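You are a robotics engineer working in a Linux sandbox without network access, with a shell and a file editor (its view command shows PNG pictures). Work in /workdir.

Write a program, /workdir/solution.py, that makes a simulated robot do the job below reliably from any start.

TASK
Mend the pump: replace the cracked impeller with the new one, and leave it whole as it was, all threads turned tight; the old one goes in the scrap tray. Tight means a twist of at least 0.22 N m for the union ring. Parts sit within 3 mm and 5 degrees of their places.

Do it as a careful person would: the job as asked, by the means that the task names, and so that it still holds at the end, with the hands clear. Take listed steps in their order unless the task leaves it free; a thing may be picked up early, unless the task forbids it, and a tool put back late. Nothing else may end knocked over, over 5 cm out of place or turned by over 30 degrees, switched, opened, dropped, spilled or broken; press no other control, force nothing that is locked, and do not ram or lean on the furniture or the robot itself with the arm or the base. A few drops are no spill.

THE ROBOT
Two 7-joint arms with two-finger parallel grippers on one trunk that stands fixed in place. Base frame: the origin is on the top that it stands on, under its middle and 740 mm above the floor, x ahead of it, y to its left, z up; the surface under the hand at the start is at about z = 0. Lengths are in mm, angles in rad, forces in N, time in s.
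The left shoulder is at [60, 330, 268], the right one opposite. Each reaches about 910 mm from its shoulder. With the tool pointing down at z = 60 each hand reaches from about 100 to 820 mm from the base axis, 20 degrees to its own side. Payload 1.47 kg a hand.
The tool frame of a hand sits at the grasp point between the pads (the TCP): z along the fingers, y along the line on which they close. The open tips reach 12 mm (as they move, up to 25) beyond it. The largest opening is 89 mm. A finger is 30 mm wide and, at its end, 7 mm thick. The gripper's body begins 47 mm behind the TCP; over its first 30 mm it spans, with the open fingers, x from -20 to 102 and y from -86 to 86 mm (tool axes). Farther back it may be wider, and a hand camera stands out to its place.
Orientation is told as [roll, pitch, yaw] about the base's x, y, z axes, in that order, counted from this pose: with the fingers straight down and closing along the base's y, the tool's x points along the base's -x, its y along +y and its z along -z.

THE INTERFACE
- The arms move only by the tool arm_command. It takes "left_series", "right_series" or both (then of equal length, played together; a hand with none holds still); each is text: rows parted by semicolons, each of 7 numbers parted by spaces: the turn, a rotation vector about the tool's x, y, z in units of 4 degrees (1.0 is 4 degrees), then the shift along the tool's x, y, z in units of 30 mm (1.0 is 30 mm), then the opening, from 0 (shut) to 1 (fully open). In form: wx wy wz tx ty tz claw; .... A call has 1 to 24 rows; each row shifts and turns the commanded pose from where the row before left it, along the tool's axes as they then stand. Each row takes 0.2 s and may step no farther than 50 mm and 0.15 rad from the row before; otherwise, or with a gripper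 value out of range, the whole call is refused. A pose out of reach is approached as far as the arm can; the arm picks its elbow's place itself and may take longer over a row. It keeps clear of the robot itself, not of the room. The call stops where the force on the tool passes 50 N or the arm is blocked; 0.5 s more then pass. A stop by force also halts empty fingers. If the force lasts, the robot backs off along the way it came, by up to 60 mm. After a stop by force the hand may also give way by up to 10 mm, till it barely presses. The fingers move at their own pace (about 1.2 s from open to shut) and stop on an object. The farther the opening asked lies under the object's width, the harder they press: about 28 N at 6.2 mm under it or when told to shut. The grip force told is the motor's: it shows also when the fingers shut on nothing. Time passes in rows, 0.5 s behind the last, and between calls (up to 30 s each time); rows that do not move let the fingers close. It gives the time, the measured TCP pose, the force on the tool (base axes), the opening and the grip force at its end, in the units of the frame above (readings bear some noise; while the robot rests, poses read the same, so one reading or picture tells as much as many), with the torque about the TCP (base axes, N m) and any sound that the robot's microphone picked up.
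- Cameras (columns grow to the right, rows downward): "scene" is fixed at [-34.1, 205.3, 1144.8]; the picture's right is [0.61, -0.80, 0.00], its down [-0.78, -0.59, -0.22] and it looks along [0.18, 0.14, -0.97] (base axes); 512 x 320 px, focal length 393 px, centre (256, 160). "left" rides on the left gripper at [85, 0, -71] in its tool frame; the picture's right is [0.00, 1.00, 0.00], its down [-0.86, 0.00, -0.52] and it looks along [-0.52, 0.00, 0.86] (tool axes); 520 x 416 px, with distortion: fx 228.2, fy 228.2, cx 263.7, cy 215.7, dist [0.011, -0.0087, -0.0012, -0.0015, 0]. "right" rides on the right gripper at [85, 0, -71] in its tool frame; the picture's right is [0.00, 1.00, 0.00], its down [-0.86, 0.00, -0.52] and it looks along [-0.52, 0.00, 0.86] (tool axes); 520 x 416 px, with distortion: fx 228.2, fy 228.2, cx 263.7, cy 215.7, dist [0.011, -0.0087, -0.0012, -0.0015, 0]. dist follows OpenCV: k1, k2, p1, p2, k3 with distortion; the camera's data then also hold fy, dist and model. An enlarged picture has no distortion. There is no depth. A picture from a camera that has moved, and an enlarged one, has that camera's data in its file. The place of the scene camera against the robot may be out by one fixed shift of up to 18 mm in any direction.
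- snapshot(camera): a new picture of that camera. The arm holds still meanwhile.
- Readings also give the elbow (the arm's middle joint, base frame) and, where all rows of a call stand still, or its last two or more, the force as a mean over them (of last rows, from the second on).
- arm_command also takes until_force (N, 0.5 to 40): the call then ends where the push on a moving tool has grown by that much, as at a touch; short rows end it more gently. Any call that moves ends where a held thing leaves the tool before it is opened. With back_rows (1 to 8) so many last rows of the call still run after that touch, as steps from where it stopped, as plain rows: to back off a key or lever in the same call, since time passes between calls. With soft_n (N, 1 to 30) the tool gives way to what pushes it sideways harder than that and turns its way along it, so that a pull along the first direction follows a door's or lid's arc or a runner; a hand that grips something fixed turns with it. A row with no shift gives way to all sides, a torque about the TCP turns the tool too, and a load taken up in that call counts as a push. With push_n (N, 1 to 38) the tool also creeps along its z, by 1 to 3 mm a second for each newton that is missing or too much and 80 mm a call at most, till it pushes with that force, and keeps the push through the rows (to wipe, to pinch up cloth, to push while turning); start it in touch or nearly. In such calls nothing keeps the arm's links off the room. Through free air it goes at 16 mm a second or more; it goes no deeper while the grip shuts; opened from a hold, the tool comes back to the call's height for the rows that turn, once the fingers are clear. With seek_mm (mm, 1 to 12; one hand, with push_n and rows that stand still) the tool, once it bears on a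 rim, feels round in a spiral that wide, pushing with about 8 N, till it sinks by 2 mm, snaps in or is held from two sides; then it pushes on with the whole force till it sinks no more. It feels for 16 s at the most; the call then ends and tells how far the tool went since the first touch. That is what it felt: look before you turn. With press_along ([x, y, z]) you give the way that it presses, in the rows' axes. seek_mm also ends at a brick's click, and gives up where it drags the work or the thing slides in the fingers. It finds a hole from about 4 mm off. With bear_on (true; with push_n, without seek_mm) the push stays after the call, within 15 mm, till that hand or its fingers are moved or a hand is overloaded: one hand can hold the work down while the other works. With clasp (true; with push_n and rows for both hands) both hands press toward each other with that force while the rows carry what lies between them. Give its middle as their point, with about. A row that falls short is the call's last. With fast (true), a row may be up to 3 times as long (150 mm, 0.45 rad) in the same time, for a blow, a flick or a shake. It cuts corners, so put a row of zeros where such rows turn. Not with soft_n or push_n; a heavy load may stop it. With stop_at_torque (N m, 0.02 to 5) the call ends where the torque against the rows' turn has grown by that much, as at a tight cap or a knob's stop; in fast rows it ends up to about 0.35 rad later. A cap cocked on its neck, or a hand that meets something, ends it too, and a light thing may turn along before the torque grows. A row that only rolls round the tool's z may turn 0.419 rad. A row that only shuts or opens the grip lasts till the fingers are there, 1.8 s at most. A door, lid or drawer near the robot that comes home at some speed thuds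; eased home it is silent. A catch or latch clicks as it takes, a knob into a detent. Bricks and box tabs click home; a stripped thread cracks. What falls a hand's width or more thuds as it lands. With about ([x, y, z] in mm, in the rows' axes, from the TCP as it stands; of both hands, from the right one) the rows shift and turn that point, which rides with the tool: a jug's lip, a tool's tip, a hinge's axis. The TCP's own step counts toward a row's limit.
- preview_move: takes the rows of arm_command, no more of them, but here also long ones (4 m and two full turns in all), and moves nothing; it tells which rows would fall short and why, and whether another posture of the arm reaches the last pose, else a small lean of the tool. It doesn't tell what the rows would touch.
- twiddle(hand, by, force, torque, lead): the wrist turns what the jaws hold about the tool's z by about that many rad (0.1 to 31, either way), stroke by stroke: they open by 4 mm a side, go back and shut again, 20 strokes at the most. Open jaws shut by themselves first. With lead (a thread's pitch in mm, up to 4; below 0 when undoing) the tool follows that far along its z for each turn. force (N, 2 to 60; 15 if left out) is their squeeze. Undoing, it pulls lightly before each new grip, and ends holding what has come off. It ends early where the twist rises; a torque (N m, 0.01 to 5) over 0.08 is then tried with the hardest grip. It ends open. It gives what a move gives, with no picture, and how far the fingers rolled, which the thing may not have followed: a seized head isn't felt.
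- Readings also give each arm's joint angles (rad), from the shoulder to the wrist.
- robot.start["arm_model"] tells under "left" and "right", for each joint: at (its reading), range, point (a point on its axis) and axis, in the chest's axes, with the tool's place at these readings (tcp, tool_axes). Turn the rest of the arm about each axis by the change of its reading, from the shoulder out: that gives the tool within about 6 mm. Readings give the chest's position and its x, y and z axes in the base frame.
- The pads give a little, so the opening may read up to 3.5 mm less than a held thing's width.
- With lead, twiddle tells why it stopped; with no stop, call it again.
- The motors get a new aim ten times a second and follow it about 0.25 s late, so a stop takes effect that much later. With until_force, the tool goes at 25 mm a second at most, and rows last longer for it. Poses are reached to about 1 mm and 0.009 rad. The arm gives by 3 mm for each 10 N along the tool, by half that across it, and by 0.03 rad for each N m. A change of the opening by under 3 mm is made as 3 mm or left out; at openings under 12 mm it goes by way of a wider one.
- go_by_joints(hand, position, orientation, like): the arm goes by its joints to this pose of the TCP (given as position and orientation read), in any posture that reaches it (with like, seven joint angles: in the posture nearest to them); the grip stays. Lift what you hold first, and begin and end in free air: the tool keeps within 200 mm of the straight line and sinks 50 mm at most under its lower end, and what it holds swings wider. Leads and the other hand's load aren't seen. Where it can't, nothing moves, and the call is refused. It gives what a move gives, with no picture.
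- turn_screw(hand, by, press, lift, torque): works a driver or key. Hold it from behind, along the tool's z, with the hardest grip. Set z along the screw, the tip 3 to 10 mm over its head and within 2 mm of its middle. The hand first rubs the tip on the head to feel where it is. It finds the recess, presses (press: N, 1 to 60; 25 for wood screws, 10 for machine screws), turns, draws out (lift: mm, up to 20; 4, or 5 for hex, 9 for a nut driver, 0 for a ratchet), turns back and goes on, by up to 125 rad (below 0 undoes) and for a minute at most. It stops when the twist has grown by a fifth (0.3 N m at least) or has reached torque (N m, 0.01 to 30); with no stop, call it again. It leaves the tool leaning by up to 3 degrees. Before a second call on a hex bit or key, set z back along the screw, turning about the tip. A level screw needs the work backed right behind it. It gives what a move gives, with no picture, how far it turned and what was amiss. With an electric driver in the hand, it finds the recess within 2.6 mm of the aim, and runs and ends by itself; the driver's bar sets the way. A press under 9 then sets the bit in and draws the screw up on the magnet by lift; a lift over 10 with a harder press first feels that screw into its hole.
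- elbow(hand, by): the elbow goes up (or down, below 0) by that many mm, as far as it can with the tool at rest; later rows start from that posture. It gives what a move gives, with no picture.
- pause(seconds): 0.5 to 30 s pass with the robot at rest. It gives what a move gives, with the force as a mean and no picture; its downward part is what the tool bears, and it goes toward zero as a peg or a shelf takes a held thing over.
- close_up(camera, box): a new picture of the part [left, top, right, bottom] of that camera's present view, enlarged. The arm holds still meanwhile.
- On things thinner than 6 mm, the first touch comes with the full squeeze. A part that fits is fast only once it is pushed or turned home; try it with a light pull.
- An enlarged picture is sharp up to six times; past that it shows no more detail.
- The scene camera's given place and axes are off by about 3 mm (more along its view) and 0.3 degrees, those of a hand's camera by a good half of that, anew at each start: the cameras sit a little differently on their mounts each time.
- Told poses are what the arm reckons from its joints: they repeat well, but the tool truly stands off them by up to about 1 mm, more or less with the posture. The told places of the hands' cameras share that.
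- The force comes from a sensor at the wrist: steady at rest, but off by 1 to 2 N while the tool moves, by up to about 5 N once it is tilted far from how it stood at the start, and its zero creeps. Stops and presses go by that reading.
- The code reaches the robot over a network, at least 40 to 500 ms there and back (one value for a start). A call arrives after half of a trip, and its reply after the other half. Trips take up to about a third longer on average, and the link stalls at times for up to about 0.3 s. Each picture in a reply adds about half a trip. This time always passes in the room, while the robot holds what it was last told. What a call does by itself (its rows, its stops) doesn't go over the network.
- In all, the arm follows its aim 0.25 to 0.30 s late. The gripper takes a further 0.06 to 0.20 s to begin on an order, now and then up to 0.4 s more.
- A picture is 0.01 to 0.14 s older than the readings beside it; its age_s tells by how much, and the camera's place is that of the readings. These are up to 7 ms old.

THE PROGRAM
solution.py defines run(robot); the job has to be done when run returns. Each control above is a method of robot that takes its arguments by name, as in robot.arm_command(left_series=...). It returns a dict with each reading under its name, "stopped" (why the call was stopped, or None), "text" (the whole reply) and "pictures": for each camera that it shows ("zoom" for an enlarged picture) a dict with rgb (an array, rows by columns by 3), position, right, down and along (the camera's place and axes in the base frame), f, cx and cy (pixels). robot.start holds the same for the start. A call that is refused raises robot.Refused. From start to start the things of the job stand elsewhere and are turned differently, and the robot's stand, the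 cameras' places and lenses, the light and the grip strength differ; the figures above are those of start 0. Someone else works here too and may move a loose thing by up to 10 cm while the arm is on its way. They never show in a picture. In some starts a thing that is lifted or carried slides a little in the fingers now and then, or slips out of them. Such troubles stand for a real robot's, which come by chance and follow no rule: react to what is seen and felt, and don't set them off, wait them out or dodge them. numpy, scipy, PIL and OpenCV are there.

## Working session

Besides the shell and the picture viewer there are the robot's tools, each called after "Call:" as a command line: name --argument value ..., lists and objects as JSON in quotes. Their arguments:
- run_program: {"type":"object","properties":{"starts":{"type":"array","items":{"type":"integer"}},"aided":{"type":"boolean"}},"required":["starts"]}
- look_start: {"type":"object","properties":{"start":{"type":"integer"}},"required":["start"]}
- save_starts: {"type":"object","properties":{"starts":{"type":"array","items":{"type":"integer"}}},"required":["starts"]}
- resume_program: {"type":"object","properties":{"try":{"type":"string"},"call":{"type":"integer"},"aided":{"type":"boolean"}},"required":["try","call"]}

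Start 0 reads:
time: 0.0
left_position: [351.7, 464.7, 441.4]
left_orientation: [0.0, 0.0, 0.0]
left_wrist_force: [0.1, 0.0, 0.0]
left_wrist_torque: [0.0, 0.02, 0.0]
left_grip_width: 88.8
left_gripper_force: 0.0
left_joint angles: [-0.988, -0.494, 0.363, 1.847, 0.173, 1.759, 2.508]
left_elbow: [23.0, 240.2, 549.0]
right_position: [385.2, 70.5, 366.2]
right_orientation: [0.0, 0.0, 0.0]
right_wrist_force: [-0.1, 0.0, 0.1]
right_wrist_torque: [0.0, -0.01, 0.0]
right_grip_width: 88.8
right_gripper_force: 0.0
right_joint angles: [0.833, 0.145, 0.063, 1.468, -0.009, 1.529, -2.246]
right_elbow: [121.1, -258.0, 549.9]
chest position: [-0.1, -0.3, 268.2]
chest axes: [[1.0, 0.0, 0.0], [0.0, 1.0, 0.0], [0.0, 0.0, 1.0]]
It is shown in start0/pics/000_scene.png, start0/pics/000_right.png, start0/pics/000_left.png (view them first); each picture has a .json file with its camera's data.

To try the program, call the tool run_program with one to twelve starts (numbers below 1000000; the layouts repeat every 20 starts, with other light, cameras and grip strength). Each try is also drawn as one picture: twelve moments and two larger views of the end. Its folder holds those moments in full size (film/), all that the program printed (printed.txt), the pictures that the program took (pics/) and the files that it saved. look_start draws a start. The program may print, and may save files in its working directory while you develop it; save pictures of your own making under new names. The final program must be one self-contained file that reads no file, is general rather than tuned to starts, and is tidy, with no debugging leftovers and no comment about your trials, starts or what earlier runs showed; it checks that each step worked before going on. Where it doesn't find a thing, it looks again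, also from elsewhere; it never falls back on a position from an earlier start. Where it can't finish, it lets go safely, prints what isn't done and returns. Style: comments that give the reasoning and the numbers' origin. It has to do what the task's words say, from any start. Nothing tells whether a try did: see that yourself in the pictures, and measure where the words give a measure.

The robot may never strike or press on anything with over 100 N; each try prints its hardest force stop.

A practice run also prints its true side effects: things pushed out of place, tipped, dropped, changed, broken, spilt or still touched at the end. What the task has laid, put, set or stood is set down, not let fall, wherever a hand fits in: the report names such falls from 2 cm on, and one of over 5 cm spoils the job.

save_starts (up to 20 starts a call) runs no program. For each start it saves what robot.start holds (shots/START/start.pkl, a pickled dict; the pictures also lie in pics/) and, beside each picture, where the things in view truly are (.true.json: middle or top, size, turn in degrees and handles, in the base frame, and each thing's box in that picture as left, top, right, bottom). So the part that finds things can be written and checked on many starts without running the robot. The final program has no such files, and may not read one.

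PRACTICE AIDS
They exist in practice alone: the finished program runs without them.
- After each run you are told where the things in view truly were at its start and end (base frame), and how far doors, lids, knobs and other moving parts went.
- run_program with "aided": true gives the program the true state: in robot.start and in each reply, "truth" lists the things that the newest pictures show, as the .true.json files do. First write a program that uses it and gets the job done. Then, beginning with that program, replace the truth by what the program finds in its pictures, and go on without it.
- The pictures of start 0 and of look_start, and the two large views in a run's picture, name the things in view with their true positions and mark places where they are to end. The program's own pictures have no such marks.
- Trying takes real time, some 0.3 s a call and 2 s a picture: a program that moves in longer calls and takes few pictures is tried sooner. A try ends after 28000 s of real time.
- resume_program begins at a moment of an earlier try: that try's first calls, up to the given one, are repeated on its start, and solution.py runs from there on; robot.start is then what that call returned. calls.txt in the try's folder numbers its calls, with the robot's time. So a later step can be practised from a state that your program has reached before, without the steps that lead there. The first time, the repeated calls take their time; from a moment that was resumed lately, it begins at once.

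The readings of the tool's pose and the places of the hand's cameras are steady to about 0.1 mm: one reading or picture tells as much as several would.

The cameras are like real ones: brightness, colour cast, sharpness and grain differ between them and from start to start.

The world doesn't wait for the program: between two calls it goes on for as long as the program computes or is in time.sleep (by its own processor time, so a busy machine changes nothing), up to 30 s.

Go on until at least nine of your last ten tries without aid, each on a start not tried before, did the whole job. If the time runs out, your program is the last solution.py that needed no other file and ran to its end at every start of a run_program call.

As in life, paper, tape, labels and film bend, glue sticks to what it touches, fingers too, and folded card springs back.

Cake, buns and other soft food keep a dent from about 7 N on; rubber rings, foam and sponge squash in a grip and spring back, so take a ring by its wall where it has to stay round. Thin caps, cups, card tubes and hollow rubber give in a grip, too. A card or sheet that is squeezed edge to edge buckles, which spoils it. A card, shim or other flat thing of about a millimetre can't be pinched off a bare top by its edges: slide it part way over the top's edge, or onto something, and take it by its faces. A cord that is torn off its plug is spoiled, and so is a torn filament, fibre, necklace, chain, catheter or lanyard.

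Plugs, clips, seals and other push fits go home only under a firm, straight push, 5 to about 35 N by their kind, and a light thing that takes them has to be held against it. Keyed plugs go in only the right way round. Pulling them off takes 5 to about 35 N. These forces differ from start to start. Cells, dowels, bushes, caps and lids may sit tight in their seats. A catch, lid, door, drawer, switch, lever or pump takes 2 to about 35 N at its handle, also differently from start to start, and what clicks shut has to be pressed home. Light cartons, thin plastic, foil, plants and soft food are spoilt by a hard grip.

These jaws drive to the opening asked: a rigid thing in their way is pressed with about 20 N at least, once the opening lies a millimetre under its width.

```bash
cd /workdir; ls -laR . | head -50; cat start0/pics/*.json; nproc; python3 -c "import cv2, scipy, numpy; print(cv2.__version__, scipy.__version__, numpy.__version__)"
```

```text
.:
total 16
drwxr-xr-x  4 agent agent 4096 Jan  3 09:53 .
drwxr-xr-x 22 root  root  4096 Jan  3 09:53 ..
drwxr-xr-x  2 agent agent 4096 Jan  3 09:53 pics
drwxr-xr-x  3 agent agent 4096 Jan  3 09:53 start0

./pics:
total 8
drwxr-xr-x 2 agent agent 4096 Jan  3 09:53 .
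drwxr-xr-x 4 agent agent 4096 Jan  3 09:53 ..

./start0:
total 12
drwxr-xr-x 3 agent agent 4096 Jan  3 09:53 .
drwxr-xr-x 4 agent agent 4096 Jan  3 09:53 ..
drwxr-xr-x 2 agent agent 4096 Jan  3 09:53 pics

./start0/pics:
total 796
drwxr-xr-x 2 agent agent   4096 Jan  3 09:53 .
drwxr-xr-x 3 agent agent   4096 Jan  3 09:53 ..
-rw-r--r-- 1 agent agent    271 Jan  1  1970 000_left.json
-rw-r--r-- 1 agent agent 305482 Jan  1  1970 000_left.png
-rw-r--r-- 1 agent agent    266 Jan  1  1970 000_right.json
-rw-r--r-- 1 agent agent 269358 Jan  1  1970 000_right.png
-rw-r--r-- 1 agent agent    195 Jan  1  1970 000_scene.json
-rw-r--r-- 1 agent agent 215136 Jan  1  1970 000_scene.png
{"position": [266.3, 464.3, 512.5], "right": [-0.0012, 1.0, 0.0003], "down": [0.8562, 0.0009, 0.5167], "along": [0.5167, 0.0008, -0.8562], "f": 228.2, "cx": 263.7, "cy": 215.7, "fy": 228.2, "dist": [0.011, -0.0087, -0.0012, -0.0015, 0], "model": "radial", "age_s": 0.036}{"position": [300.1, 70.8, 436.4], "right": [-0.0013, 1.0, 0.0], "down": [0.8559, 0.001, 0.5171], "along": [0.5171, 0.0007, -0.8559], "f": 228.2, "cx": 263.7, "cy": 215.7, "fy": 228.2, "dist": [0.011, -0.0087, -0.0012, -0.0015, 0], "model": "radial", "age_s": 0.027}{"position": [-34.1, 205.3, 1144.8], "right": [0.6061, -0.7954, 0.0], "down": [-0.7754, -0.5909, -0.2228], "along": [0.1772, 0.135, -0.9749], "f": 393.4, "cx": 256.0, "cy": 160.0, "age_s": 0.084}2
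4.12.0 1.16.1 2.3.5
```

View /workdir/start0/pics/000_scene.png

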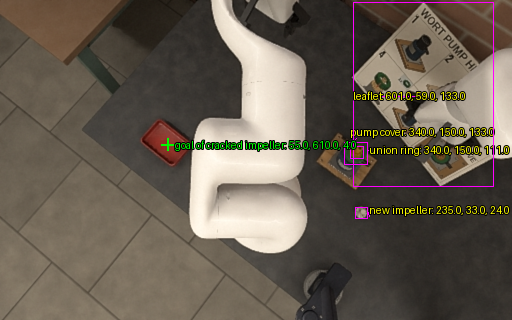

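View /workdir/start0/pics/000_right.png

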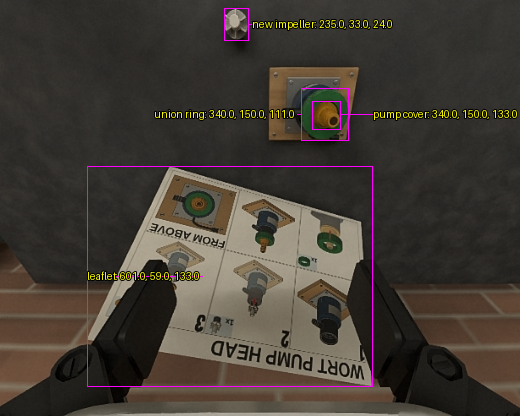

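View /workdir/start0/pics/000_left.png

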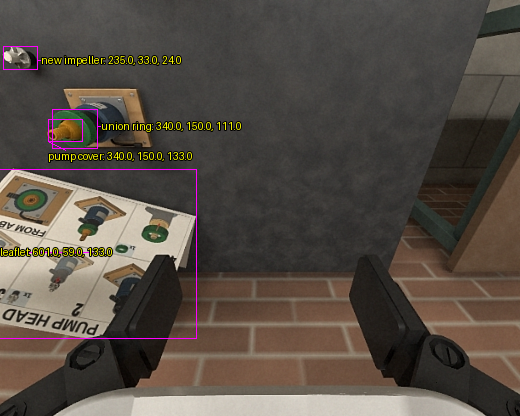

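Call:
save_starts --starts '[0,1,2,3,4,5,6,7,8,9,10,11,12,13,14,15,16,17,18,19]'

```text
shots/0: start.pkl, pics/000_scene.true.json, pics/000_right.true.json, pics/000_left.true.json
shots/1: start.pkl, pics/000_scene.true.json, pics/000_right.true.json, pics/000_left.true.json
shots/2: start.pkl, pics/000_scene.true.json, pics/000_right.true.json, pics/000_left.true.json
shots/3: start.pkl, pics/000_scene.true.json, pics/000_right.true.json, pics/000_left.true.json
shots/4: start.pkl, pics/000_scene.true.json, pics/000_right.true.json, pics/000_left.true.json
shots/5: start.pkl, pics/000_scene.true.json, pics/000_right.true.json, pics/000_left.true.json
shots/6: start.pkl, pics/000_scene.true.json, pics/000_right.true.json, pics/000_left.true.json
shots/7: start.pkl, pics/000_scene.true.json, pics/000_right.true.json, pics/000_left.true.json
shots/8: start.pkl, pics/000_scene.true.json, pics/000_right.true.json, pics/000_left.true.json
shots/9: start.pkl, pics/000_scene.true.json, pics/000_right.true.json, pics/000_left.true.json
shots/10: start.pkl, pics/000_scene.true.json, pics/000_right.true.json, pics/000_left.true.json
shots/11: start.pkl, pics/000_scene.true.json, pics/000_right.true.json, pics/000_left.true.json
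shots/12: start.pkl, pics/000_scene.true.json, pics/000_right.true.json, pics/000_left.true.json
shots/13: start.pkl, pics/000_scene.true.json, pics/000_right.true.json, pics/000_left.true.json
shots/14: start.pkl, pics/000_scene.true.json, pics/000_right.true.json, pics/000_left.true.json
shots/15: start.pkl, pics/000_scene.true.json, pics/000_right.true.json, pics/000_left.true.json
shots/16: start.pkl, pics/000_scene.true.json, pics/000_right.true.json, pics/000_left.true.json
shots/17: start.pkl, pics/000_scene.true.json, pics/000_right.true.json, pics/000_left.true.json
shots/18: start.pkl, pics/000_scene.true.json, pics/000_right.true.json, pics/000_left.true.json
shots/19: start.pkl, pics/000_scene.true.json, pics/000_right.true.json, pics/000_left.true.json
```

```bash
cd /workdir; ls -R shots | head -30; for f in shots/0/pics/*.true.json; do echo $f; cat $f; echo; done; python3 -c "
import pickle
d=pickle.load(open('shots/0/start.pkl','rb'))
for k,v in d.items():
    if k=='pictures':
        for c,p in v.items(): print(c,{a:(b if a!='rgb' else b.shape) for a,b in p.items()})
    else: print(k,repr(v))
"
```

```text
shots:
0
1
10
11
12
13
14
15
16
17
18
19
2
3
4
5
6
7
8
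9

shots/0:
pics
start.pkl

shots/0/pics:
000_left.json
000_left.png
000_left.true.json
shots/0/pics/000_left.true.json
{"time_s": 0.0, "things": [{"name": "new impeller", "centre": [235.0, 33.0, 24.0], "size": [32.0, 32.0, 48.0], "yaw": -63.0, "tilt": 0, "foot_top_z": [0.0, 48.0], "box": [3, 46, 37, 69]}, {"name": "pump cover", "centre": [340.0, 150.0, 133.0], "size": [47.0, 47.0, 54.0], "yaw": -90.0, "tilt": 0, "foot_top_z": [106.0, 160.0], "box": [48, 119, 82, 141]}, {"name": "union ring", "centre": [340.0, 150.0, 111.0], "size": [58.0, 58.0, 18.0], "yaw": -90.0, "tilt": 0, "foot_top_z": [102.0, 120.0], "box": [52, 109, 97, 148]}, {"name": "scrap", "top": [55.0, 610.0, 4.0], "size": [124.0, 84.0], "yaw": -91.0}, {"name": "leaflet", "centre": [601.0, 59.0, 133.0], "size": [420.0, 193.0, 265.0], "yaw": -108.0, "tilt": 0, "foot_top_z": [0.0, 265.0], "box": [-11, 169, 196, 338]}]}
shots/0/pics/000_right.true.json
{"time_s": 0.0, "things": [{"name": "new impeller", "centre": [235.0, 33.0, 24.0], "size": [32.0, 32.0, 48.0], "yaw": -63.0, "tilt": 0, "foot_top_z": [0.0, 48.0], "box": [224, 8, 248, 40]}, {"name": "pump cover", "centre": [340.0, 150.0, 133.0], "size": [47.0, 47.0, 54.0], "yaw": -90.0, "tilt": 0, "foot_top_z": [106.0, 160.0], "box": [312, 101, 340, 129]}, {"name": "union ring", "centre": [340.0, 150.0, 111.0], "size": [58.0, 58.0, 18.0], "yaw": -90.0, "tilt": 0, "foot_top_z": [102.0, 120.0], "box": [301, 88, 348, 140]}, {"name": "scrap", "top": [55.0, 610.0, 4.0], "size": [124.0, 84.0], "yaw": -91.0}, {"name": "leaflet", "centre": [601.0, 59.0, 133.0], "size": [420.0, 193.0, 265.0], "yaw": -108.0, "tilt": 0, "foot_top_z": [0.0, 265.0], "box": [87, 166, 372, 386]}]}
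shots/0/pics/000_scene.true.json
{"time_s": 0.0, "things": [{"name": "new impeller", "centre": [235.0, 33.0, 24.0], "size": [32.0, 32.0, 48.0], "yaw": -63.0, "tilt": 0, "foot_top_z": [0.0, 48.0], "box": [355, 207, 367, 218]}, {"name": "pump cover", "centre": [340.0, 150.0, 133.0], "size": [47.0, 47.0, 54.0], "yaw": -90.0, "tilt": 0, "foot_top_z": [106.0, 160.0], "box": [350, 146, 363, 158]}, {"name": "union ring", "centre": [340.0, 150.0, 111.0], "size": [58.0, 58.0, 18.0], "yaw": -90.0, "tilt": 0, "foot_top_z": [102.0, 120.0], "box": [344, 142, 367, 164]}, {"name": "scrap", "top": [55.0, 610.0, 4.0], "size": [124.0, 84.0], "yaw": -91.0}, {"name": "leaflet", "centre": [601.0, 59.0, 133.0], "size": [420.0, 193.0, 265.0], "yaw": -108.0, "tilt": 0, "foot_top_z": [0.0, 265.0], "box": [353, 2, 493, 186]}]}
stopped None
text 'time: 0.0\nleft_position: [351.7, 464.7, 441.4]\nleft_orientation: [0.0, 0.0, 0.0]\nleft_wrist_force: [0.1, 0.0, 0.0]\nleft_wrist_torque: [0.0, 0.02, 0.0]\nleft_grip_width: 88.8\nleft_gripper_force: 0.0\nleft_joint angles: [-0.988, -0.494, 0.363, 1.847, 0.173, 1.759, 2.508]\nleft_elbow: [23.0, 240.2, 549.0]\nright_position: [385.2, 70.5, 366.2]\nright_orientation: [0.0, 0.0, 0.0]\nright_wrist_force: [-0.1, 0.0, 0.1]\nright_wrist_torque: [0.0, -0.01, 0.0]\nright_grip_width: 88.8\nright_gripper_force: 0.0\nright_joint angles: [0.833, 0.145, 0.063, 1.468, -0.009, 1.529, -2.246]\nright_elbow: [121.1, -258.0, 549.9]\nchest position: [-0.1, -0.3, 268.2]\nchest axes: [[1.0, 0.0, 0.0], [0.0, 1.0, 0.0], [0.0, 0.0, 1.0]]'
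time 0.0
left_position [351.7, 464.7, 441.4]
left_orientation [0.0, 0.0, 0.0]
left_wrist_force [0.1, 0.0, 0.0]
left_wrist_torque [0.0, 0.02, 0.0]
left_grip_width 88.8
left_gripper_force 0.0
left_joint angles [-0.988, -0.494, 0.363, 1.847, 0.173, 1.759, 2.508]
left_elbow [23.0, 240.2, 549.0]
right_position [385.2, 70.5, 366.2]
right_orientation [0.0, 0.0, 0.0]
right_wrist_force [-0.1, 0.0, 0.1]
right_wrist_torque [0.0, -0.01, 0.0]
right_grip_width 88.8
right_gripper_force 0.0
right_joint angles [0.833, 0.145, 0.063, 1.468, -0.009, 1.529, -2.246]
right_elbow [121.1, -258.0, 549.9]
chest position [-0.1, -0.3, 268.2]
chest axes [[1.0, 0.0, 0.0], [0.0, 1.0, 0.0], [0.0, 0.0, 1.0]]
scene {'position': array([ -34.1,  205.3, 1144.8]), 'right': array([ 0.6061, -0.7954,  0.    ]), 'down': array([-0.7754, -0.5909, -0.2228]), 'along': array([ 0.1772,  0.135 , -0.9749]), 'f': 393.4, 'cx': 256.0, 'cy': 160.0, 'age_s': 0.084, 'rgb': (320, 512, 3)}
right {'position': array([300.1,  70.8, 436.4]), 'right': array([-0.0013,  1.    ,  0.    ]), 'down': array([0.8559, 0.001 , 0.5171]), 'along': array([ 5.171e-01,  7.000e-04, -8.559e-01]), 'f': 228.2, 'cx': 263.7, 'cy': 215.7, 'fy': 228.2, 'dist': array([ 0.011 , -0.0087, -0.0012, -0.0015,  0.    ]), 'model': 'radial', 'age_s': 0.027, 'rgb': (416, 520, 3)}
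left {'position': array([266.3, 464.3, 512.5]), 'right': array([-1.2e-03,  1.0e+00,  3.0e-04]), 'down': array([0.8562, 0.0009, 0.5167]), 'along': array([ 5.167e-01,  8.000e-04, -8.562e-01]), 'f': 228.2, 'cx': 263.7, 'cy': 215.7, 'fy': 228.2, 'dist': array([ 0.011 , -0.0087, -0.0012, -0.0015,  0.    ]), 'model': 'radial', 'age_s': 0.036, 'rgb': (416, 520, 3)}
arm_model {'left': {'at': [-0.98821, -0.4941, 0.3632, 1.84673, 0.17209, 1.75912, 2.50891], 'range': [[-3.05433, 3.05433], [-2.02458, 2.05949], [-3.05433, 3.05433], [-0.05236, 3.15905], [-3.05433, 3.05433], [-1.65806, 3.10669], [-3.05433, 3.05433]], 'point': [[60.0, 330.0, 0.0], [60.0, 330.0, 0.0], [-16.4, 214.0, 258.0], [22.9, 239.8, 281.3], [290.6, 419.7, 420.2], [290.6, 419.7, 420.2], [351.8, 464.6, 323.2]], 'axis': [[0.0, 0.0, -1.0], [-0.8351, 0.5501, 0.0], [0.2609, 0.396, -0.8804], [-0.6086, 0.7754, 0.1685], [-0.7921, -0.5811, -0.1866], [-0.5916, 0.8063, 0.0003], [0.0007, 0.0001, 1.0]], 'slides': [False, False, False, False, False, False, False], 'tcp': [351.7, 464.6, 173.4], 'tool_axes': [[-1.0, -0.0003, 0.0007], [-0.0003, 1.0, -0.0001], [-0.0007, -0.0001, -1.0]]}, 'right': {'at': [0.83252, 0.14556, 0.06301, 1.46835, -0.00925, 1.52838, -2.24641], 'range': [[-3.05433, 3.05433], [-2.02458, 2.05949], [-3.05433, 3.05433], [-0.05236, 3.15905], [-3.05433, 3.05433], [-1.65806, 3.10669], [-3.05433, 3.05433]], 'point': [[60.0, -330.0, 0.0], [60.0, -330.0, 0.0], [88.6, -298.6, 289.9], [121.0, -258.0, 282.3], [337.6, 11.2, 345.1], [337.6, 11.2, 345.1], [385.1, 70.5, 248.1]], 'axis': [[0.0, 0.0, 1.0], [-0.7396, 0.673, 0.0], [0.0976, 0.1073, 0.9894], [-0.7801, 0.6256, 0.0091], [0.6247, 0.7797, -0.0428], [-0.7804, 0.6253, -0.0001], [-0.0002, -0.0004, -1.0]], 'slides': [False, False, False, False, False, False, False], 'tcp':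 [385.1, 70.4, 98.3], 'tool_axes': [[-1.0, -0.0002, 0.0002], [-0.0002, 1.0, -0.0004], [-0.0002, -0.0004, -1.0]]}}
```

```bash
cd /workdir; cat > summ.py <<'E'
import pickle, json, numpy as np, cv2
ims={'scene':[], 'left':[], 'right':[]}
for s in range(20):
    d=pickle.load(open(f'shots/{s}/start.pkl','rb'))
    t={}
    for c in ims:
        for th in json.load(open(f'shots/{s}/pics/000_{c}.true.json'))['things']:
            t.setdefault(th['name'],th)
        im=d['pictures'][c]['rgb'][:,:,::-1].copy()
        cv2.putText(im,str(s),(5,25),0,0.9,(0,255,255),2)
        ims[c].append(im)
    print(s,'L',d['left_position'],d['left_orientation'],'R',d['right_position'],d['right_orientation'],'cam',d['pictures']['scene']['position'],d['pictures']['scene']['f'], d['chest position'], d['arm_model']['left']['point'][0])
    for n,th in t.items(): print('    ',n,th.get('centre',th.get('top')),th['size'],th['yaw'],th.get('foot_top_z'))
for c in ims:
    for k in range(2):
        a=ims[c][k*10:k*10+10]
        a=a+[np.zeros_like(a[0])]*2
        cv2.imwrite(f'pics/m_{c}{k}.png',np.vstack([np.hstack(a[i*3:i*3+3]) for i in range(4)]))
E
python3 summ.py
```

```text
0 L [351.7, 464.7, 441.4] [0.0, 0.0, 0.0] R [385.2, 70.5, 366.2] [0.0, 0.0, 0.0] cam [ -34.1  205.3 1144.8] 393.4 [-0.1, -0.3, 268.2] [60.0, 330.0, 0.0]
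     new impeller [235.0, 33.0, 24.0] [32.0, 32.0, 48.0] -63.0 [0.0, 48.0]
     pump cover [340.0, 150.0, 133.0] [47.0, 47.0, 54.0] -90.0 [106.0, 160.0]
     union ring [340.0, 150.0, 111.0] [58.0, 58.0, 18.0] -90.0 [102.0, 120.0]
     scrap [55.0, 610.0, 4.0] [124.0, 84.0] -91.0 None
     leaflet [601.0, 59.0, 133.0] [420.0, 193.0, 265.0] -108.0 [0.0, 265.0]
1 L [390.2, -37.9, 315.2] [0.002, 0.0, 0.002] R [311.9, -448.6, 398.1] [0.0, 0.0, 0.0] cam [ 189.4  296.8 1150.2] 410.1 [-0.1, 0.0, 267.9] [60.0, 330.0, 0.0]
     new impeller [105.0, 12.0, 24.0] [32.0, 32.0, 48.0] 66.0 [0.0, 48.0]
     pump cover [113.0, -99.0, 133.0] [47.0, 47.0, 54.0] 135.0 [106.0, 160.0]
     union ring [113.0, -99.0, 111.0] [58.0, 58.0, 18.0] 135.0 [102.0, 120.0]
     scrap [640.0, -223.0, 4.0] [124.0, 84.0] 134.0 None
     scrap tray [640.0, -223.0, 12.0] [130.0, 90.0, 24.0] 134.0 [0.0, 24.0]
2 L [351.3, 469.1, 386.6] [0.0, 0.0, -0.002] R [389.9, 33.5, 361.1] [-0.002, 0.0, 0.0] cam [-94.3   6.8 767.9] 231.4 [0.0, -0.1, 268.0] [60.0, 330.0, 0.0]
     new impeller [163.0, 258.0, 24.0] [32.0, 32.0, 48.0] -104.0 [0.0, 48.0]
     pump cover [110.0, 150.0, 133.0] [47.0, 47.0, 54.0] 90.0 [106.0, 160.0]
     union ring [110.0, 150.0, 111.0] [58.0, 58.0, 18.0] 90.0 [102.0, 120.0]
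     scrap [395.0, -310.0, 4.0] [124.0, 84.0] 89.0 None
3 L [361.9, 528.6, 338.6] [0.0, 0.0, 0.0] R [319.0, 27.7, 397.7] [0.0, 0.002, 0.0] cam [-185.2  896.1  853.5] 329.0 [-0.0, 0.1, 268.1] [60.0, 330.0, 0.0]
     new impeller [394.0, -24.0, 24.0] [32.0, 32.0, 48.0] 93.0 [0.0, 48.0]
     pump cover [340.0, 100.0, 133.0] [47.0, 47.0, 54.0] -90.0 [106.0, 160.0]
     union ring [340.0, 100.0, 111.0] [58.0, 58.0, 18.0] -90.0 [102.0, 120.0]
     scrap [55.0, 560.0, 4.0] [124.0, 84.0] -91.0 None
4 L [411.7, 500.7, 412.5] [0.0, 0.0, -0.002] R [318.7, 34.1, 390.9] [0.0, 0.0, 0.0] cam [ 765.   282.  1209.6] 417.6 [-0.0, 0.1, 268.0] [60.0, 330.0, 0.0]
     new impeller [172.0, 267.0, 24.0] [32.0, 32.0, 48.0] 60.0 [0.0, 48.0]
     pump cover [260.0, 300.0, 133.0] [47.0, 47.0, 54.0] 90.0 [106.0, 160.0]
     union ring [260.0, 300.0, 111.0] [58.0, 58.0, 18.0] 90.0 [102.0, 120.0]
     scrap [545.0, -160.0, 4.0] [124.0, 84.0] 89.0 None
5 L [346.6, 517.8, 412.9] [0.0, 0.002, 0.001] R [391.9, 7.0, 392.2] [-0.002, 0.0, 0.0] cam [ -77.6  205.5 1220.6] 376.7 [-0.2, 0.2, 268.2] [60.0, 330.0, 0.0]
     new impeller [363.0, -20.0, 24.0] [32.0, 32.0, 48.0] 130.0 [0.0, 48.0]
     pump cover [340.0, 100.0, 133.0] [47.0, 47.0, 54.0] -90.0 [106.0, 160.0]
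     union ring [340.0, 100.0, 111.0] [58.0, 58.0, 18.0] -90.0 [102.0, 120.0]
     leaflet [558.0, -187.0, 133.0] [420.0, 193.0, 265.0] -90.0 [0.0, 265.0]
6 L [389.4, -42.7, 314.9] [0.0, 0.0, 0.002] R [359.3, -447.8, 417.2] [-0.002, 0.0, 0.002] cam [ 445.6   98.1 1201.7] 347.9 [-0.0, 0.1, 268.0] [60.0, 330.0, 0.0]
     new impeller [66.0, 67.0, 24.0] [32.0, 32.0, 48.0] -27.0 [0.0, 48.0]
     pump cover [113.0, -99.0, 133.0] [47.0, 47.0, 54.0] 135.0 [106.0, 160.0]
     union ring [113.0, -99.0, 111.0] [58.0, 58.0, 18.0] 135.0 [102.0, 120.0]
     scrap [640.0, -222.0, 4.0] [124.0, 84.0] 134.0 None
     scrap tray [640.0, -222.0, 12.0] [130.0, 90.0, 24.0] 134.0 [0.0, 24.0]
7 L [381.4, 409.1, 358.0] [0.0, 0.0, 0.002] R [389.6, 41.0, 343.4] [0.0, 0.0, 0.0] cam [-150.1  211.2 1144.7] 355.6 [-0.0, -0.0, 268.0] [60.0, 330.0, 0.0]
     new impeller [140.0, -76.0, 24.0] [32.0, 32.0, 48.0] -44.0 [0.0, 48.0]
     pump cover [290.0, 50.0, 133.0] [47.0, 47.0, 54.0] -90.0 [106.0, 160.0]
     union ring [290.0, 50.0, 111.0] [58.0, 58.0, 18.0] -90.0 [102.0, 120.0]
     scrap [5.0, 510.0, 4.0] [124.0, 84.0] -91.0 None
     leaflet [535.0, -128.0, 133.0] [420.0, 193.0, 265.0] -105.0 [0.0, 265.0]
8 L [312.6, 403.9, 398.3] [0.0, 0.0, 0.0] R [316.6, 54.6, 369.3] [0.002, 0.0, 0.0] cam [-98.7   0.9 764.6] 240.6 [0.0, -0.1, 268.0] [60.0, 330.0, 0.0]
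     new impeller [138.0, 224.0, 24.0] [32.0, 32.0, 48.0] -130.0 [0.0, 48.0]
     pump cover [10.0, 150.0, 133.0] [47.0, 47.0, 54.0] 90.0 [106.0, 160.0]
     union ring [10.0, 150.0, 111.0] [58.0, 58.0, 18.0] 90.0 [102.0, 120.0]
     scrap [295.0, -310.0, 4.0] [124.0, 84.0] 89.0 None
9 L [375.4, 334.0, 407.3] [0.0, -0.002, -0.005] R [391.3, 4.6, 377.6] [-0.002, 0.0, 0.002] cam [-320.4  326.  1459.4] 396.1 [-0.2, -0.0, 268.2] [60.0, 330.0, 0.0]
     new impeller [235.0, -154.0, 24.0] [32.0, 32.0, 48.0] -92.0 [0.0, 48.0]
     pump cover [290.0, 50.0, 133.0] [47.0, 47.0, 54.0] -90.0 [106.0, 160.0]
     union ring [290.0, 50.0, 111.0] [58.0, 58.0, 18.0] -90.0 [102.0, 120.0]
     scrap [5.0, 510.0, 4.0] [124.0, 84.0] -91.0 None
     leaflet [473.0, -163.0, 133.0] [420.0, 193.0, 265.0] -96.0 [0.0, 265.0]
10 L [341.6, 395.0, 358.5] [0.002, -0.002, 0.002] R [390.6, 26.6, 384.3] [0.0, 0.0, 0.002] cam [ -43.4  148.8 1199.3] 417.4 [0.0, -0.1, 268.0] [60.0, 330.0, 0.0]
     new impeller [441.0, 156.0, 24.0] [32.0, 32.0, 48.0] 7.0 [0.0, 48.0]
     pump cover [340.0, 100.0, 133.0] [47.0, 47.0, 54.0] -90.0 [106.0, 160.0]
     union ring [340.0, 100.0, 111.0] [58.0, 58.0, 18.0] -90.0 [102.0, 120.0]
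     scrap [55.0, 560.0, 4.0] [124.0, 84.0] -91.0 None
     leaflet [627.0, -114.0, 133.0] [420.0, 193.0, 265.0] -93.0 [0.0, 265.0]
11 L [324.1, 424.1, 373.2] [-0.002, -0.002, 0.0] R [391.2, 10.0, 427.7] [0.0, 0.0, 0.0] cam [-112.5  123.4 1225.7] 396.4 [-0.1, -0.0, 268.0] [60.0, 330.0, 0.0]
     new impeller [290.0, -103.0, 24.0] [32.0, 32.0, 48.0] -141.0 [0.0, 48.0]
     pump cover [290.0, 150.0, 133.0] [47.0, 47.0, 54.0] -90.0 [106.0, 160.0]
     union ring [290.0, 150.0, 111.0] [58.0, 58.0, 18.0] -90.0 [102.0, 120.0]
     scrap [5.0, 610.0, 4.0] [124.0, 84.0] -91.0 None
     leaflet [533.0, -106.0, 133.0] [420.0, 193.0, 265.0] -88.0 [0.0, 265.0]
12 L [409.2, 498.3, 357.5] [0.0, 0.0, 0.0] R [319.6, 21.7, 439.0] [0.0, 0.0, 0.0] cam [ 861.4 -557.6  796.4] 340.3 [0.1, -0.0, 267.8] [60.0, 330.0, 0.0]
     new impeller [313.0, 430.0, 24.0] [32.0, 32.0, 48.0] -3.0 [0.0, 48.0]
     pump cover [160.0, 200.0, 133.0] [47.0, 47.0, 54.0] 90.0 [106.0, 160.0]
     union ring [160.0, 200.0, 111.0] [58.0, 58.0, 18.0] 90.0 [102.0, 120.0]
     scrap [445.0, -260.0, 4.0] [124.0, 84.0] 89.0 None
13 L [391.5, 14.3, 435.0] [0.0, 0.0, 0.002] R [448.2, -484.2, 427.9] [-0.007, -0.002, 0.005] cam [ 611.8  429.1 1474.4] 439.6 [-0.1, 0.2, 268.0] [60.0, 330.0, 0.0]
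     new impeller [90.0, 119.0, 24.0] [32.0, 32.0, 48.0] -81.0 [0.0, 48.0]
     pump cover [113.0, -99.0, 133.0] [47.0, 47.0, 54.0] 135.0 [106.0, 160.0]
     union ring [113.0, -99.0, 111.0] [58.0, 58.0, 18.0] 135.0 [102.0, 120.0]
     scrap [640.0, -222.0, 4.0] [124.0, 84.0] 134.0 None
14 L [338.4, 392.1, 359.0] [0.0, 0.002, -0.002] R [318.6, 35.8, 413.1] [0.0, 0.0, 0.0] cam [-428.2  155.8 1442.5] 439.6 [-0.1, 0.0, 268.0] [60.0, 330.0, 0.0]
     new impeller [222.0, 108.0, 24.0] [32.0, 32.0, 48.0] -2.0 [0.0, 48.0]
     pump cover [290.0, 50.0, 133.0] [47.0, 47.0, 54.0] -90.0 [106.0, 160.0]
     union ring [290.0, 50.0, 111.0] [58.0, 58.0, 18.0] -90.0 [102.0, 120.0]
     scrap [5.0, 510.0, 4.0] [124.0, 84.0] -91.0 None
     leaflet [502.0, -109.0, 133.0] [420.0, 193.0, 265.0] -90.0 [0.0, 265.0]
15 L [317.8, -39.5, 389.2] [0.0, 0.0, 0.002] R [358.8, -501.1, 343.1] [0.0, 0.0, 0.0] cam [-2.000e-01  4.026e+02  9.953e+02] 370.6 [0.1, 0.1, 268.0] [60.0, 330.0, 0.0]
     new impeller [186.0, -143.0, 24.0] [32.0, 32.0, 48.0] -148.0 [0.0, 48.0]
     pump cover [113.0, -170.0, 133.0] [47.0, 47.0, 54.0] 135.0 [106.0, 160.0]
     union ring [113.0, -170.0, 111.0] [58.0, 58.0, 18.0] 135.0 [102.0, 120.0]
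     scrap [640.0, -293.0, 4.0] [124.0, 84.0] 134.0 None
16 L [400.0, 489.4, 388.1] [0.0, 0.0, 0.0] R [318.6, 33.0, 408.8] [0.0, 0.0, 0.0] cam [-206.   290.5 1179.7] 295.9 [-0.0, -0.2, 268.0] [60.0, 330.0, 0.0]
     new impeller [228.0, -160.0, 24.0] [32.0, 32.0, 48.0] 52.0 [0.0, 48.0]
     pump cover [340.0, 100.0, 133.0] [47.0, 47.0, 54.0] -90.0 [106.0, 160.0]
     union ring [340.0, 100.0, 111.0] [58.0, 58.0, 18.0] -90.0 [102.0, 120.0]
     scrap [55.0, 560.0, 4.0] [124.0, 84.0] -91.0 None
17 L [433.7, 443.4, 361.7] [0.0, 0.0, 0.0] R [391.8, -12.5, 409.7] [0.0, 0.0, 0.0] cam [ -39.5  357.7 1153.1] 258.4 [-0.1, -0.1, 267.9] [60.0, 330.0, 0.0]
     new impeller [336.0, -45.0, 24.0] [32.0, 32.0, 48.0] 46.0 [0.0, 48.0]
     pump cover [340.0, 50.0, 133.0] [47.0, 47.0, 54.0] -90.0 [106.0, 160.0]
     union ring [340.0, 50.0, 111.0] [58.0, 58.0, 18.0] -90.0 [102.0, 120.0]
     scrap [55.0, 510.0, 4.0] [124.0, 84.0] -91.0 None
     leaflet [576.0, -76.0, 133.0] [420.0, 193.0, 265.0] -88.0 [0.0, 265.0]
18 L [303.6, 247.6, 438.3] [0.0, 0.0, 0.0] R [460.6, -42.9, 340.0] [0.0, 0.0, 0.0] cam [-299.2  251.2 1471.4] 439.6 [0.1, 0.1, 267.9] [60.0, 330.0, 0.0]
     new impeller [404.0, -38.0, 24.0] [32.0, 32.0, 48.0] -24.0 [0.0, 48.0]
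     pump cover [340.0, 50.0, 133.0] [47.0, 47.0, 54.0] -90.0 [106.0, 160.0]
     union ring [340.0, 50.0, 111.0] [58.0, 58.0, 18.0] -90.0 [102.0, 120.0]
     scrap [55.0, 510.0, 4.0] [124.0, 84.0] -91.0 None
     leaflet [574.0, -46.0, 133.0] [420.0, 193.0, 265.0] -84.0 [0.0, 265.0]
19 L [333.6, 426.7, 426.1] [0.0, 0.002, 0.0] R [317.9, 36.6, 386.8] [0.0, 0.0, 0.0] cam [-362.   193.1 1402. ] 439.6 [-0.2, 0.1, 268.0] [60.0, 330.0, 0.0]
     new impeller [270.0, 135.0, 24.0] [32.0, 32.0, 48.0] -173.0 [0.0, 48.0]
     pump cover [340.0, 100.0, 133.0] [47.0, 47.0, 54.0] -90.0 [106.0, 160.0]
     union ring [340.0, 100.0, 111.0] [58.0, 58.0, 18.0] -90.0 [102.0, 120.0]
     scrap [55.0, 560.0, 4.0] [124.0, 84.0] -91.0 None
     leaflet [572.0, -10.0, 133.0] [420.0, 193.0, 265.0] -100.0 [0.0, 265.0]
```

View /workdir/pics/m_scene0.png

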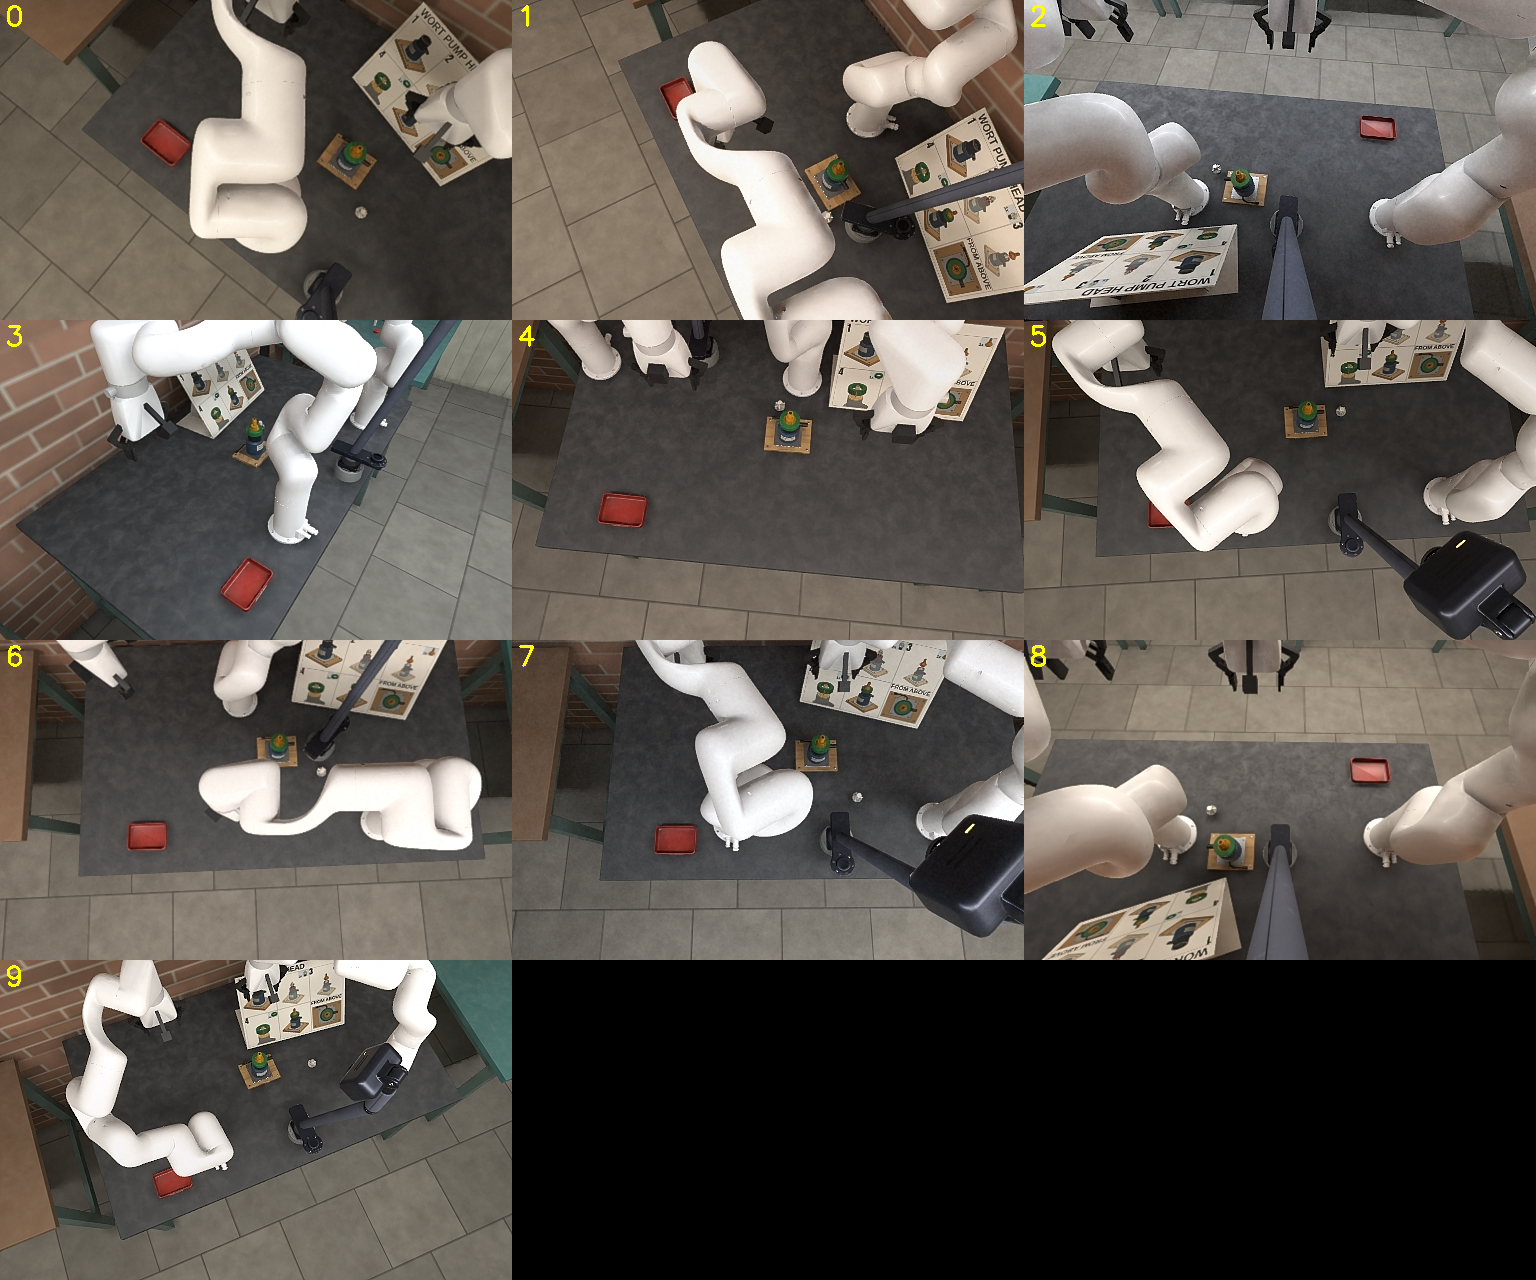

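View /workdir/pics/m_scene1.png

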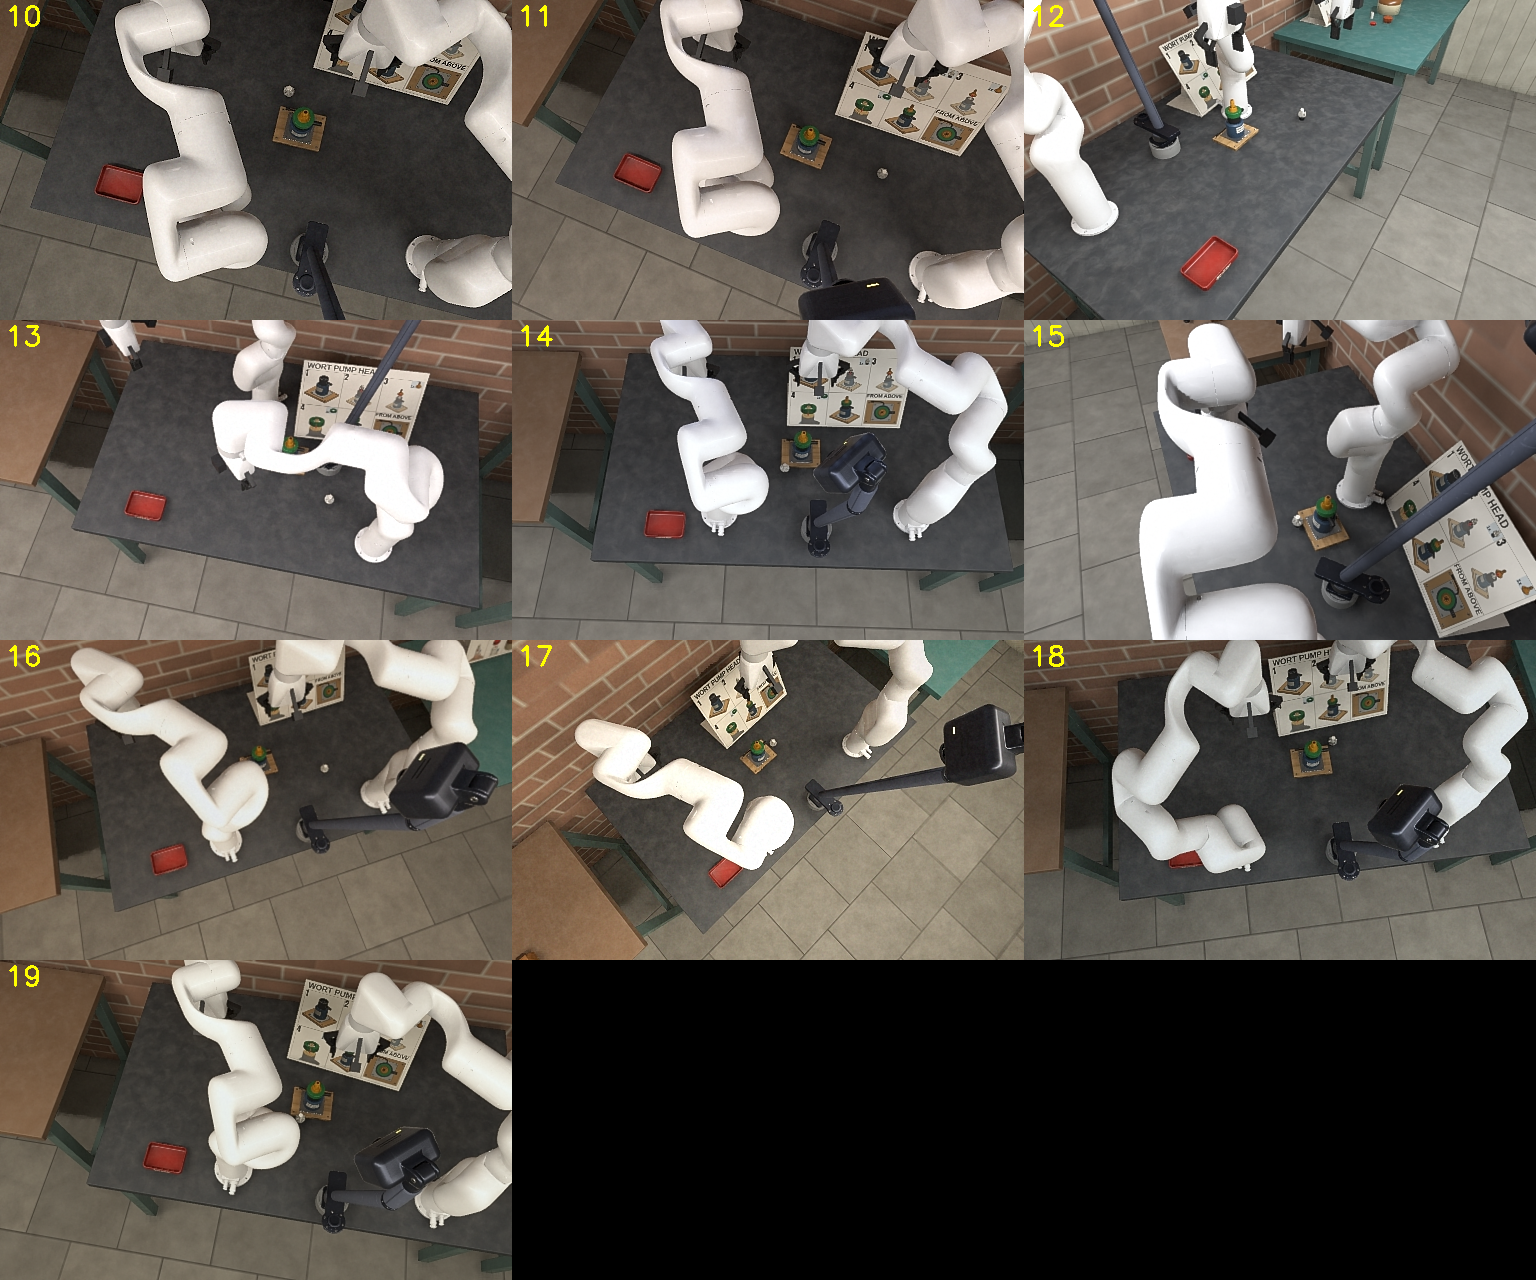

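```bash
cd /workdir; cat > lib0.py <<'E'
import numpy as np, cv2, math, time
from scipy.spatial.transform import Rotation as Rot
R0 = np.diag([-1.0, 1.0, -1.0])
def tool_R(ori): return Rot.from_euler('xyz', ori).as_matrix() @ R0
def Rz(a): return Rot.from_euler('z', a).as_matrix()
class Bot:
    def __init__(s, robot):
        s.r = robot; s.last = robot.start
        s.claw = {h: min(1, s.last[h+'_grip_width']/89) for h in ('left','right')}
    def pose(s, h): return np.array(s.last[h+'_position'], float), tool_R(s.last[h+'_orientation'])
    def call(s, name, **kw):
        rep = getattr(s.r, name)(**kw)
        if 'left_position' in rep: s.last = rep
        return rep
    def rows(s, h, p1, R1, claw, step=40, turn=0.14):
        p0, Ra = s.pose(h)
        rv = Rot.from_matrix(Ra.T @ R1).as_rotvec()
        n = int(max(1, math.ceil(np.linalg.norm(p1-p0)/step), math.ceil(np.linalg.norm(rv)/turn)))
        out = []
        for i in range(n):
            Ri = Ra @ Rot.from_rotvec(rv*i/n).as_matrix()
            out.append(list(np.degrees(rv/n)/4) + list(Ri.T @ (p1-p0)/n/30) + [claw])
        return out
    def send(s, h, rows, **kw):
        for i in range(0, len(rows), 24):
            rep = s.call('arm_command', **{h+'_series': '; '.join(' '.join('%.5f' % v for v in r) for r in rows[i:i+24])}, **kw)
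            if rep['stopped']: print('STOPPED', rep['stopped']); break
        return rep
    def move(s, h, p, R=None, claw=None, step=40, **kw):
        if claw is not None: s.claw[h] = claw
        if R is None: R = s.pose(h)[1]
        return s.send(h, s.rows(h, np.array(p, float), R, s.claw[h], step), **kw)
def save(name, pic):
    import pickle
    cv2.imwrite(name+'.png', pic['rgb'][:, :, ::-1]); pickle.dump(pic, open(name+'.pkl','wb'))
E
cat lib0.py > solution.py; cat >> solution.py <<'E'
def run(robot):
    b = Bot(robot)
    r = robot.close_up(camera='right', box=[90,160,380,390]); print(r['text'], r.keys()); print({k:v for k,v in r['pictures']['zoom'].items() if k!='rgb'}, r['pictures']['zoom']['rgb'].shape)
    r = b.move('right', [350, 120, 400], R0); print(r['text']); print(r['pictures'].keys())
    for box in ([130,150,250,246],[210,150,330,246],[130,220,250,316],[210,220,330,316]):
        r = robot.close_up(camera='right', box=box)
    for box in ([400,0,512,70],[350,30,470,105]):
        r = robot.close_up(camera='scene', box=box)
    r = robot.preview_move(right_series='0 0 0 0 0 -3 1; 0 0 0 -30 0 0 1'); print(r)
    r = b.move('right', [340, 150, 260], R0); print(r['text'])
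    r = robot.close_up(camera='right', box=[160,100,360,300])
E
```

```text
(no output)
```

Call:
run_program --starts '[0]' --aided true

```text
start 0: the program ran to its end; ended at 7 s after 11 calls; force stops 0; side effects: none; picture: runs/002_start0/film.png
truly, at the start (base frame, mm): new impeller middle [235.0, 33.0, 24.0], turned -63.0 degrees; pump cover middle [340.0, 150.0, 133.0], turned -90.0 degrees; union ring middle [340.0, 150.0, 111.0], turned -90.0 degrees; scrap top [55.0, 610.0, 4.0], turned -91.0 degrees; leaflet middle [601.0, 59.0, 133.0], turned -108.0 degrees
truly, at the end (base frame, mm): new impeller middle [235.0, 33.0, 24.0], turned -63.0 degrees; pump cover middle [340.0, 150.0, 133.0], turned -90.0 degrees; union ring middle [340.0, 150.0, 111.0], turned -90.0 degrees; scrap top [55.0, 610.0, 4.0], turned -91.0 degrees; leaflet middle [601.0, 59.0, 133.0], turned -108.0 degrees
ntation: [0.0, 0.0, 0.0]
left_wrist_force: [-0.1, -0.1, 0.1]
left_wrist_torque: [0.01, 0.0, 0.0]
left_grip_width: 88.8
left_gripper_force: 0.1
left_joint angles: [-0.988, -0.494, 0.363, 1.847, 0.171, 1.759, 2.508]
left_elbow: [23.0, 240.2, 549.0]
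right_position: [350.3, 119.7, 400.0]
right_orientation: [-0.002, -0.002, 0.0]
right_wrist_force: [0.1, -0.4, 0.2]
right_wrist_torque: [0.06, 0.01, 0.0]
right_grip_width: 88.8
right_gripper_force: 0.1
right_joint angles: [0.906, 0.26, 0.117, 1.218, -0.031, 1.665, -2.124]
right_elbow: [133.0, -227.0, 538.0]
right joints allow a turn about the tool's z of: [5.236, -0.873]
chest position: [-0.1, -0.3, 268.2]
chest axes: [[1.0, 0.0, 0.0], [0.0, 1.0, 0.0], [0.0, 0.0, 1.0]]
dict_keys([])
{'stopped': None, 'text': 'right hand would fall short: row 1, 2 (row 1: the arm is stretched; short by 10.0 mm and 0.0 rad; no clear posture reaches the last pose from here)', 'right hand would fall short': 'row 1, 2 (row 1: the arm is stretched; short by 10.0 mm and 0.0 rad; no clear posture reaches the last pose from here)', 'truth': [{'name': 'new impeller', 'centre': [235.0, 33.0, 24.0], 'size': [32.0, 32.0, 48.0], 'yaw': -63.0, 'tilt': 0, 'foot_top_z': [0.0, 48.0]}, {'name': 'pump cover', 'centre': [340.0, 150.0, 133.0], 'size': [47.0, 47.0, 54.0], 'yaw': -90.0, 'tilt': 0, 'foot_top_z': [106.0, 160.0]}, {'name': 'union ring', 'centre': [340.0, 150.0, 111.0], 'size': [58.0, 58.0, 18.0], 'yaw': -90.0, 'tilt': 0, 'foot_top_z': [102.0, 120.0]}, {'name': 'scrap', 'top': [55.0, 610.0, 4.0], 'size': [124.0, 84.0], 'yaw': -91.0}, {'name': 'leaflet', 'centre': [601.0, 59.0, 133.0], 'size': [420.0, 193.0, 265.0], 'yaw': -108.0, 'tilt': 0, 'foot_top_z': [0.0, 265.0]}], 'pictures': {}}
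time: 6.2
left_position: [351.7, 464.7, 441.4]
left_orientation: [0.0, 0.0, 0.0]
left_wrist_force: [-0.1, -0.1, 0.0]
left_wrist_torque: [0.02, -0.02, 0.0]
left_grip_width: 88.8
left_gripper_force: 0.1
left_joint angles: [-0.988, -0.494, 0.363, 1.847, 0.173, 1.759, 2.508]
left_elbow: [23.0, 240.2, 549.0]
right_position: [339.3, 150.4, 260.8]
right_orientation: [0.0, 0.0, 0.0]
right_wrist_force: [0.4, -0.3, 0.8]
right_wrist_torque: [0.04, 0.06, 0.0]
right_grip_width: 88.8
right_gripper_force: 0.1
right_joint angles: [0.913, 0.276, 0.154, 1.6, -0.044, 1.269, -2.068]
right_elbow: [132.9, -222.0, 536.2]
right joints allow a turn about the tool's z of: [5.236, -1.047]
chest position: [-0.1, -0.3, 268.2]
chest axes: [[1.0, 0.0, 0.0], [0.0, 1.0, 0.0], [0.0, 0.0, 1.0]]
```

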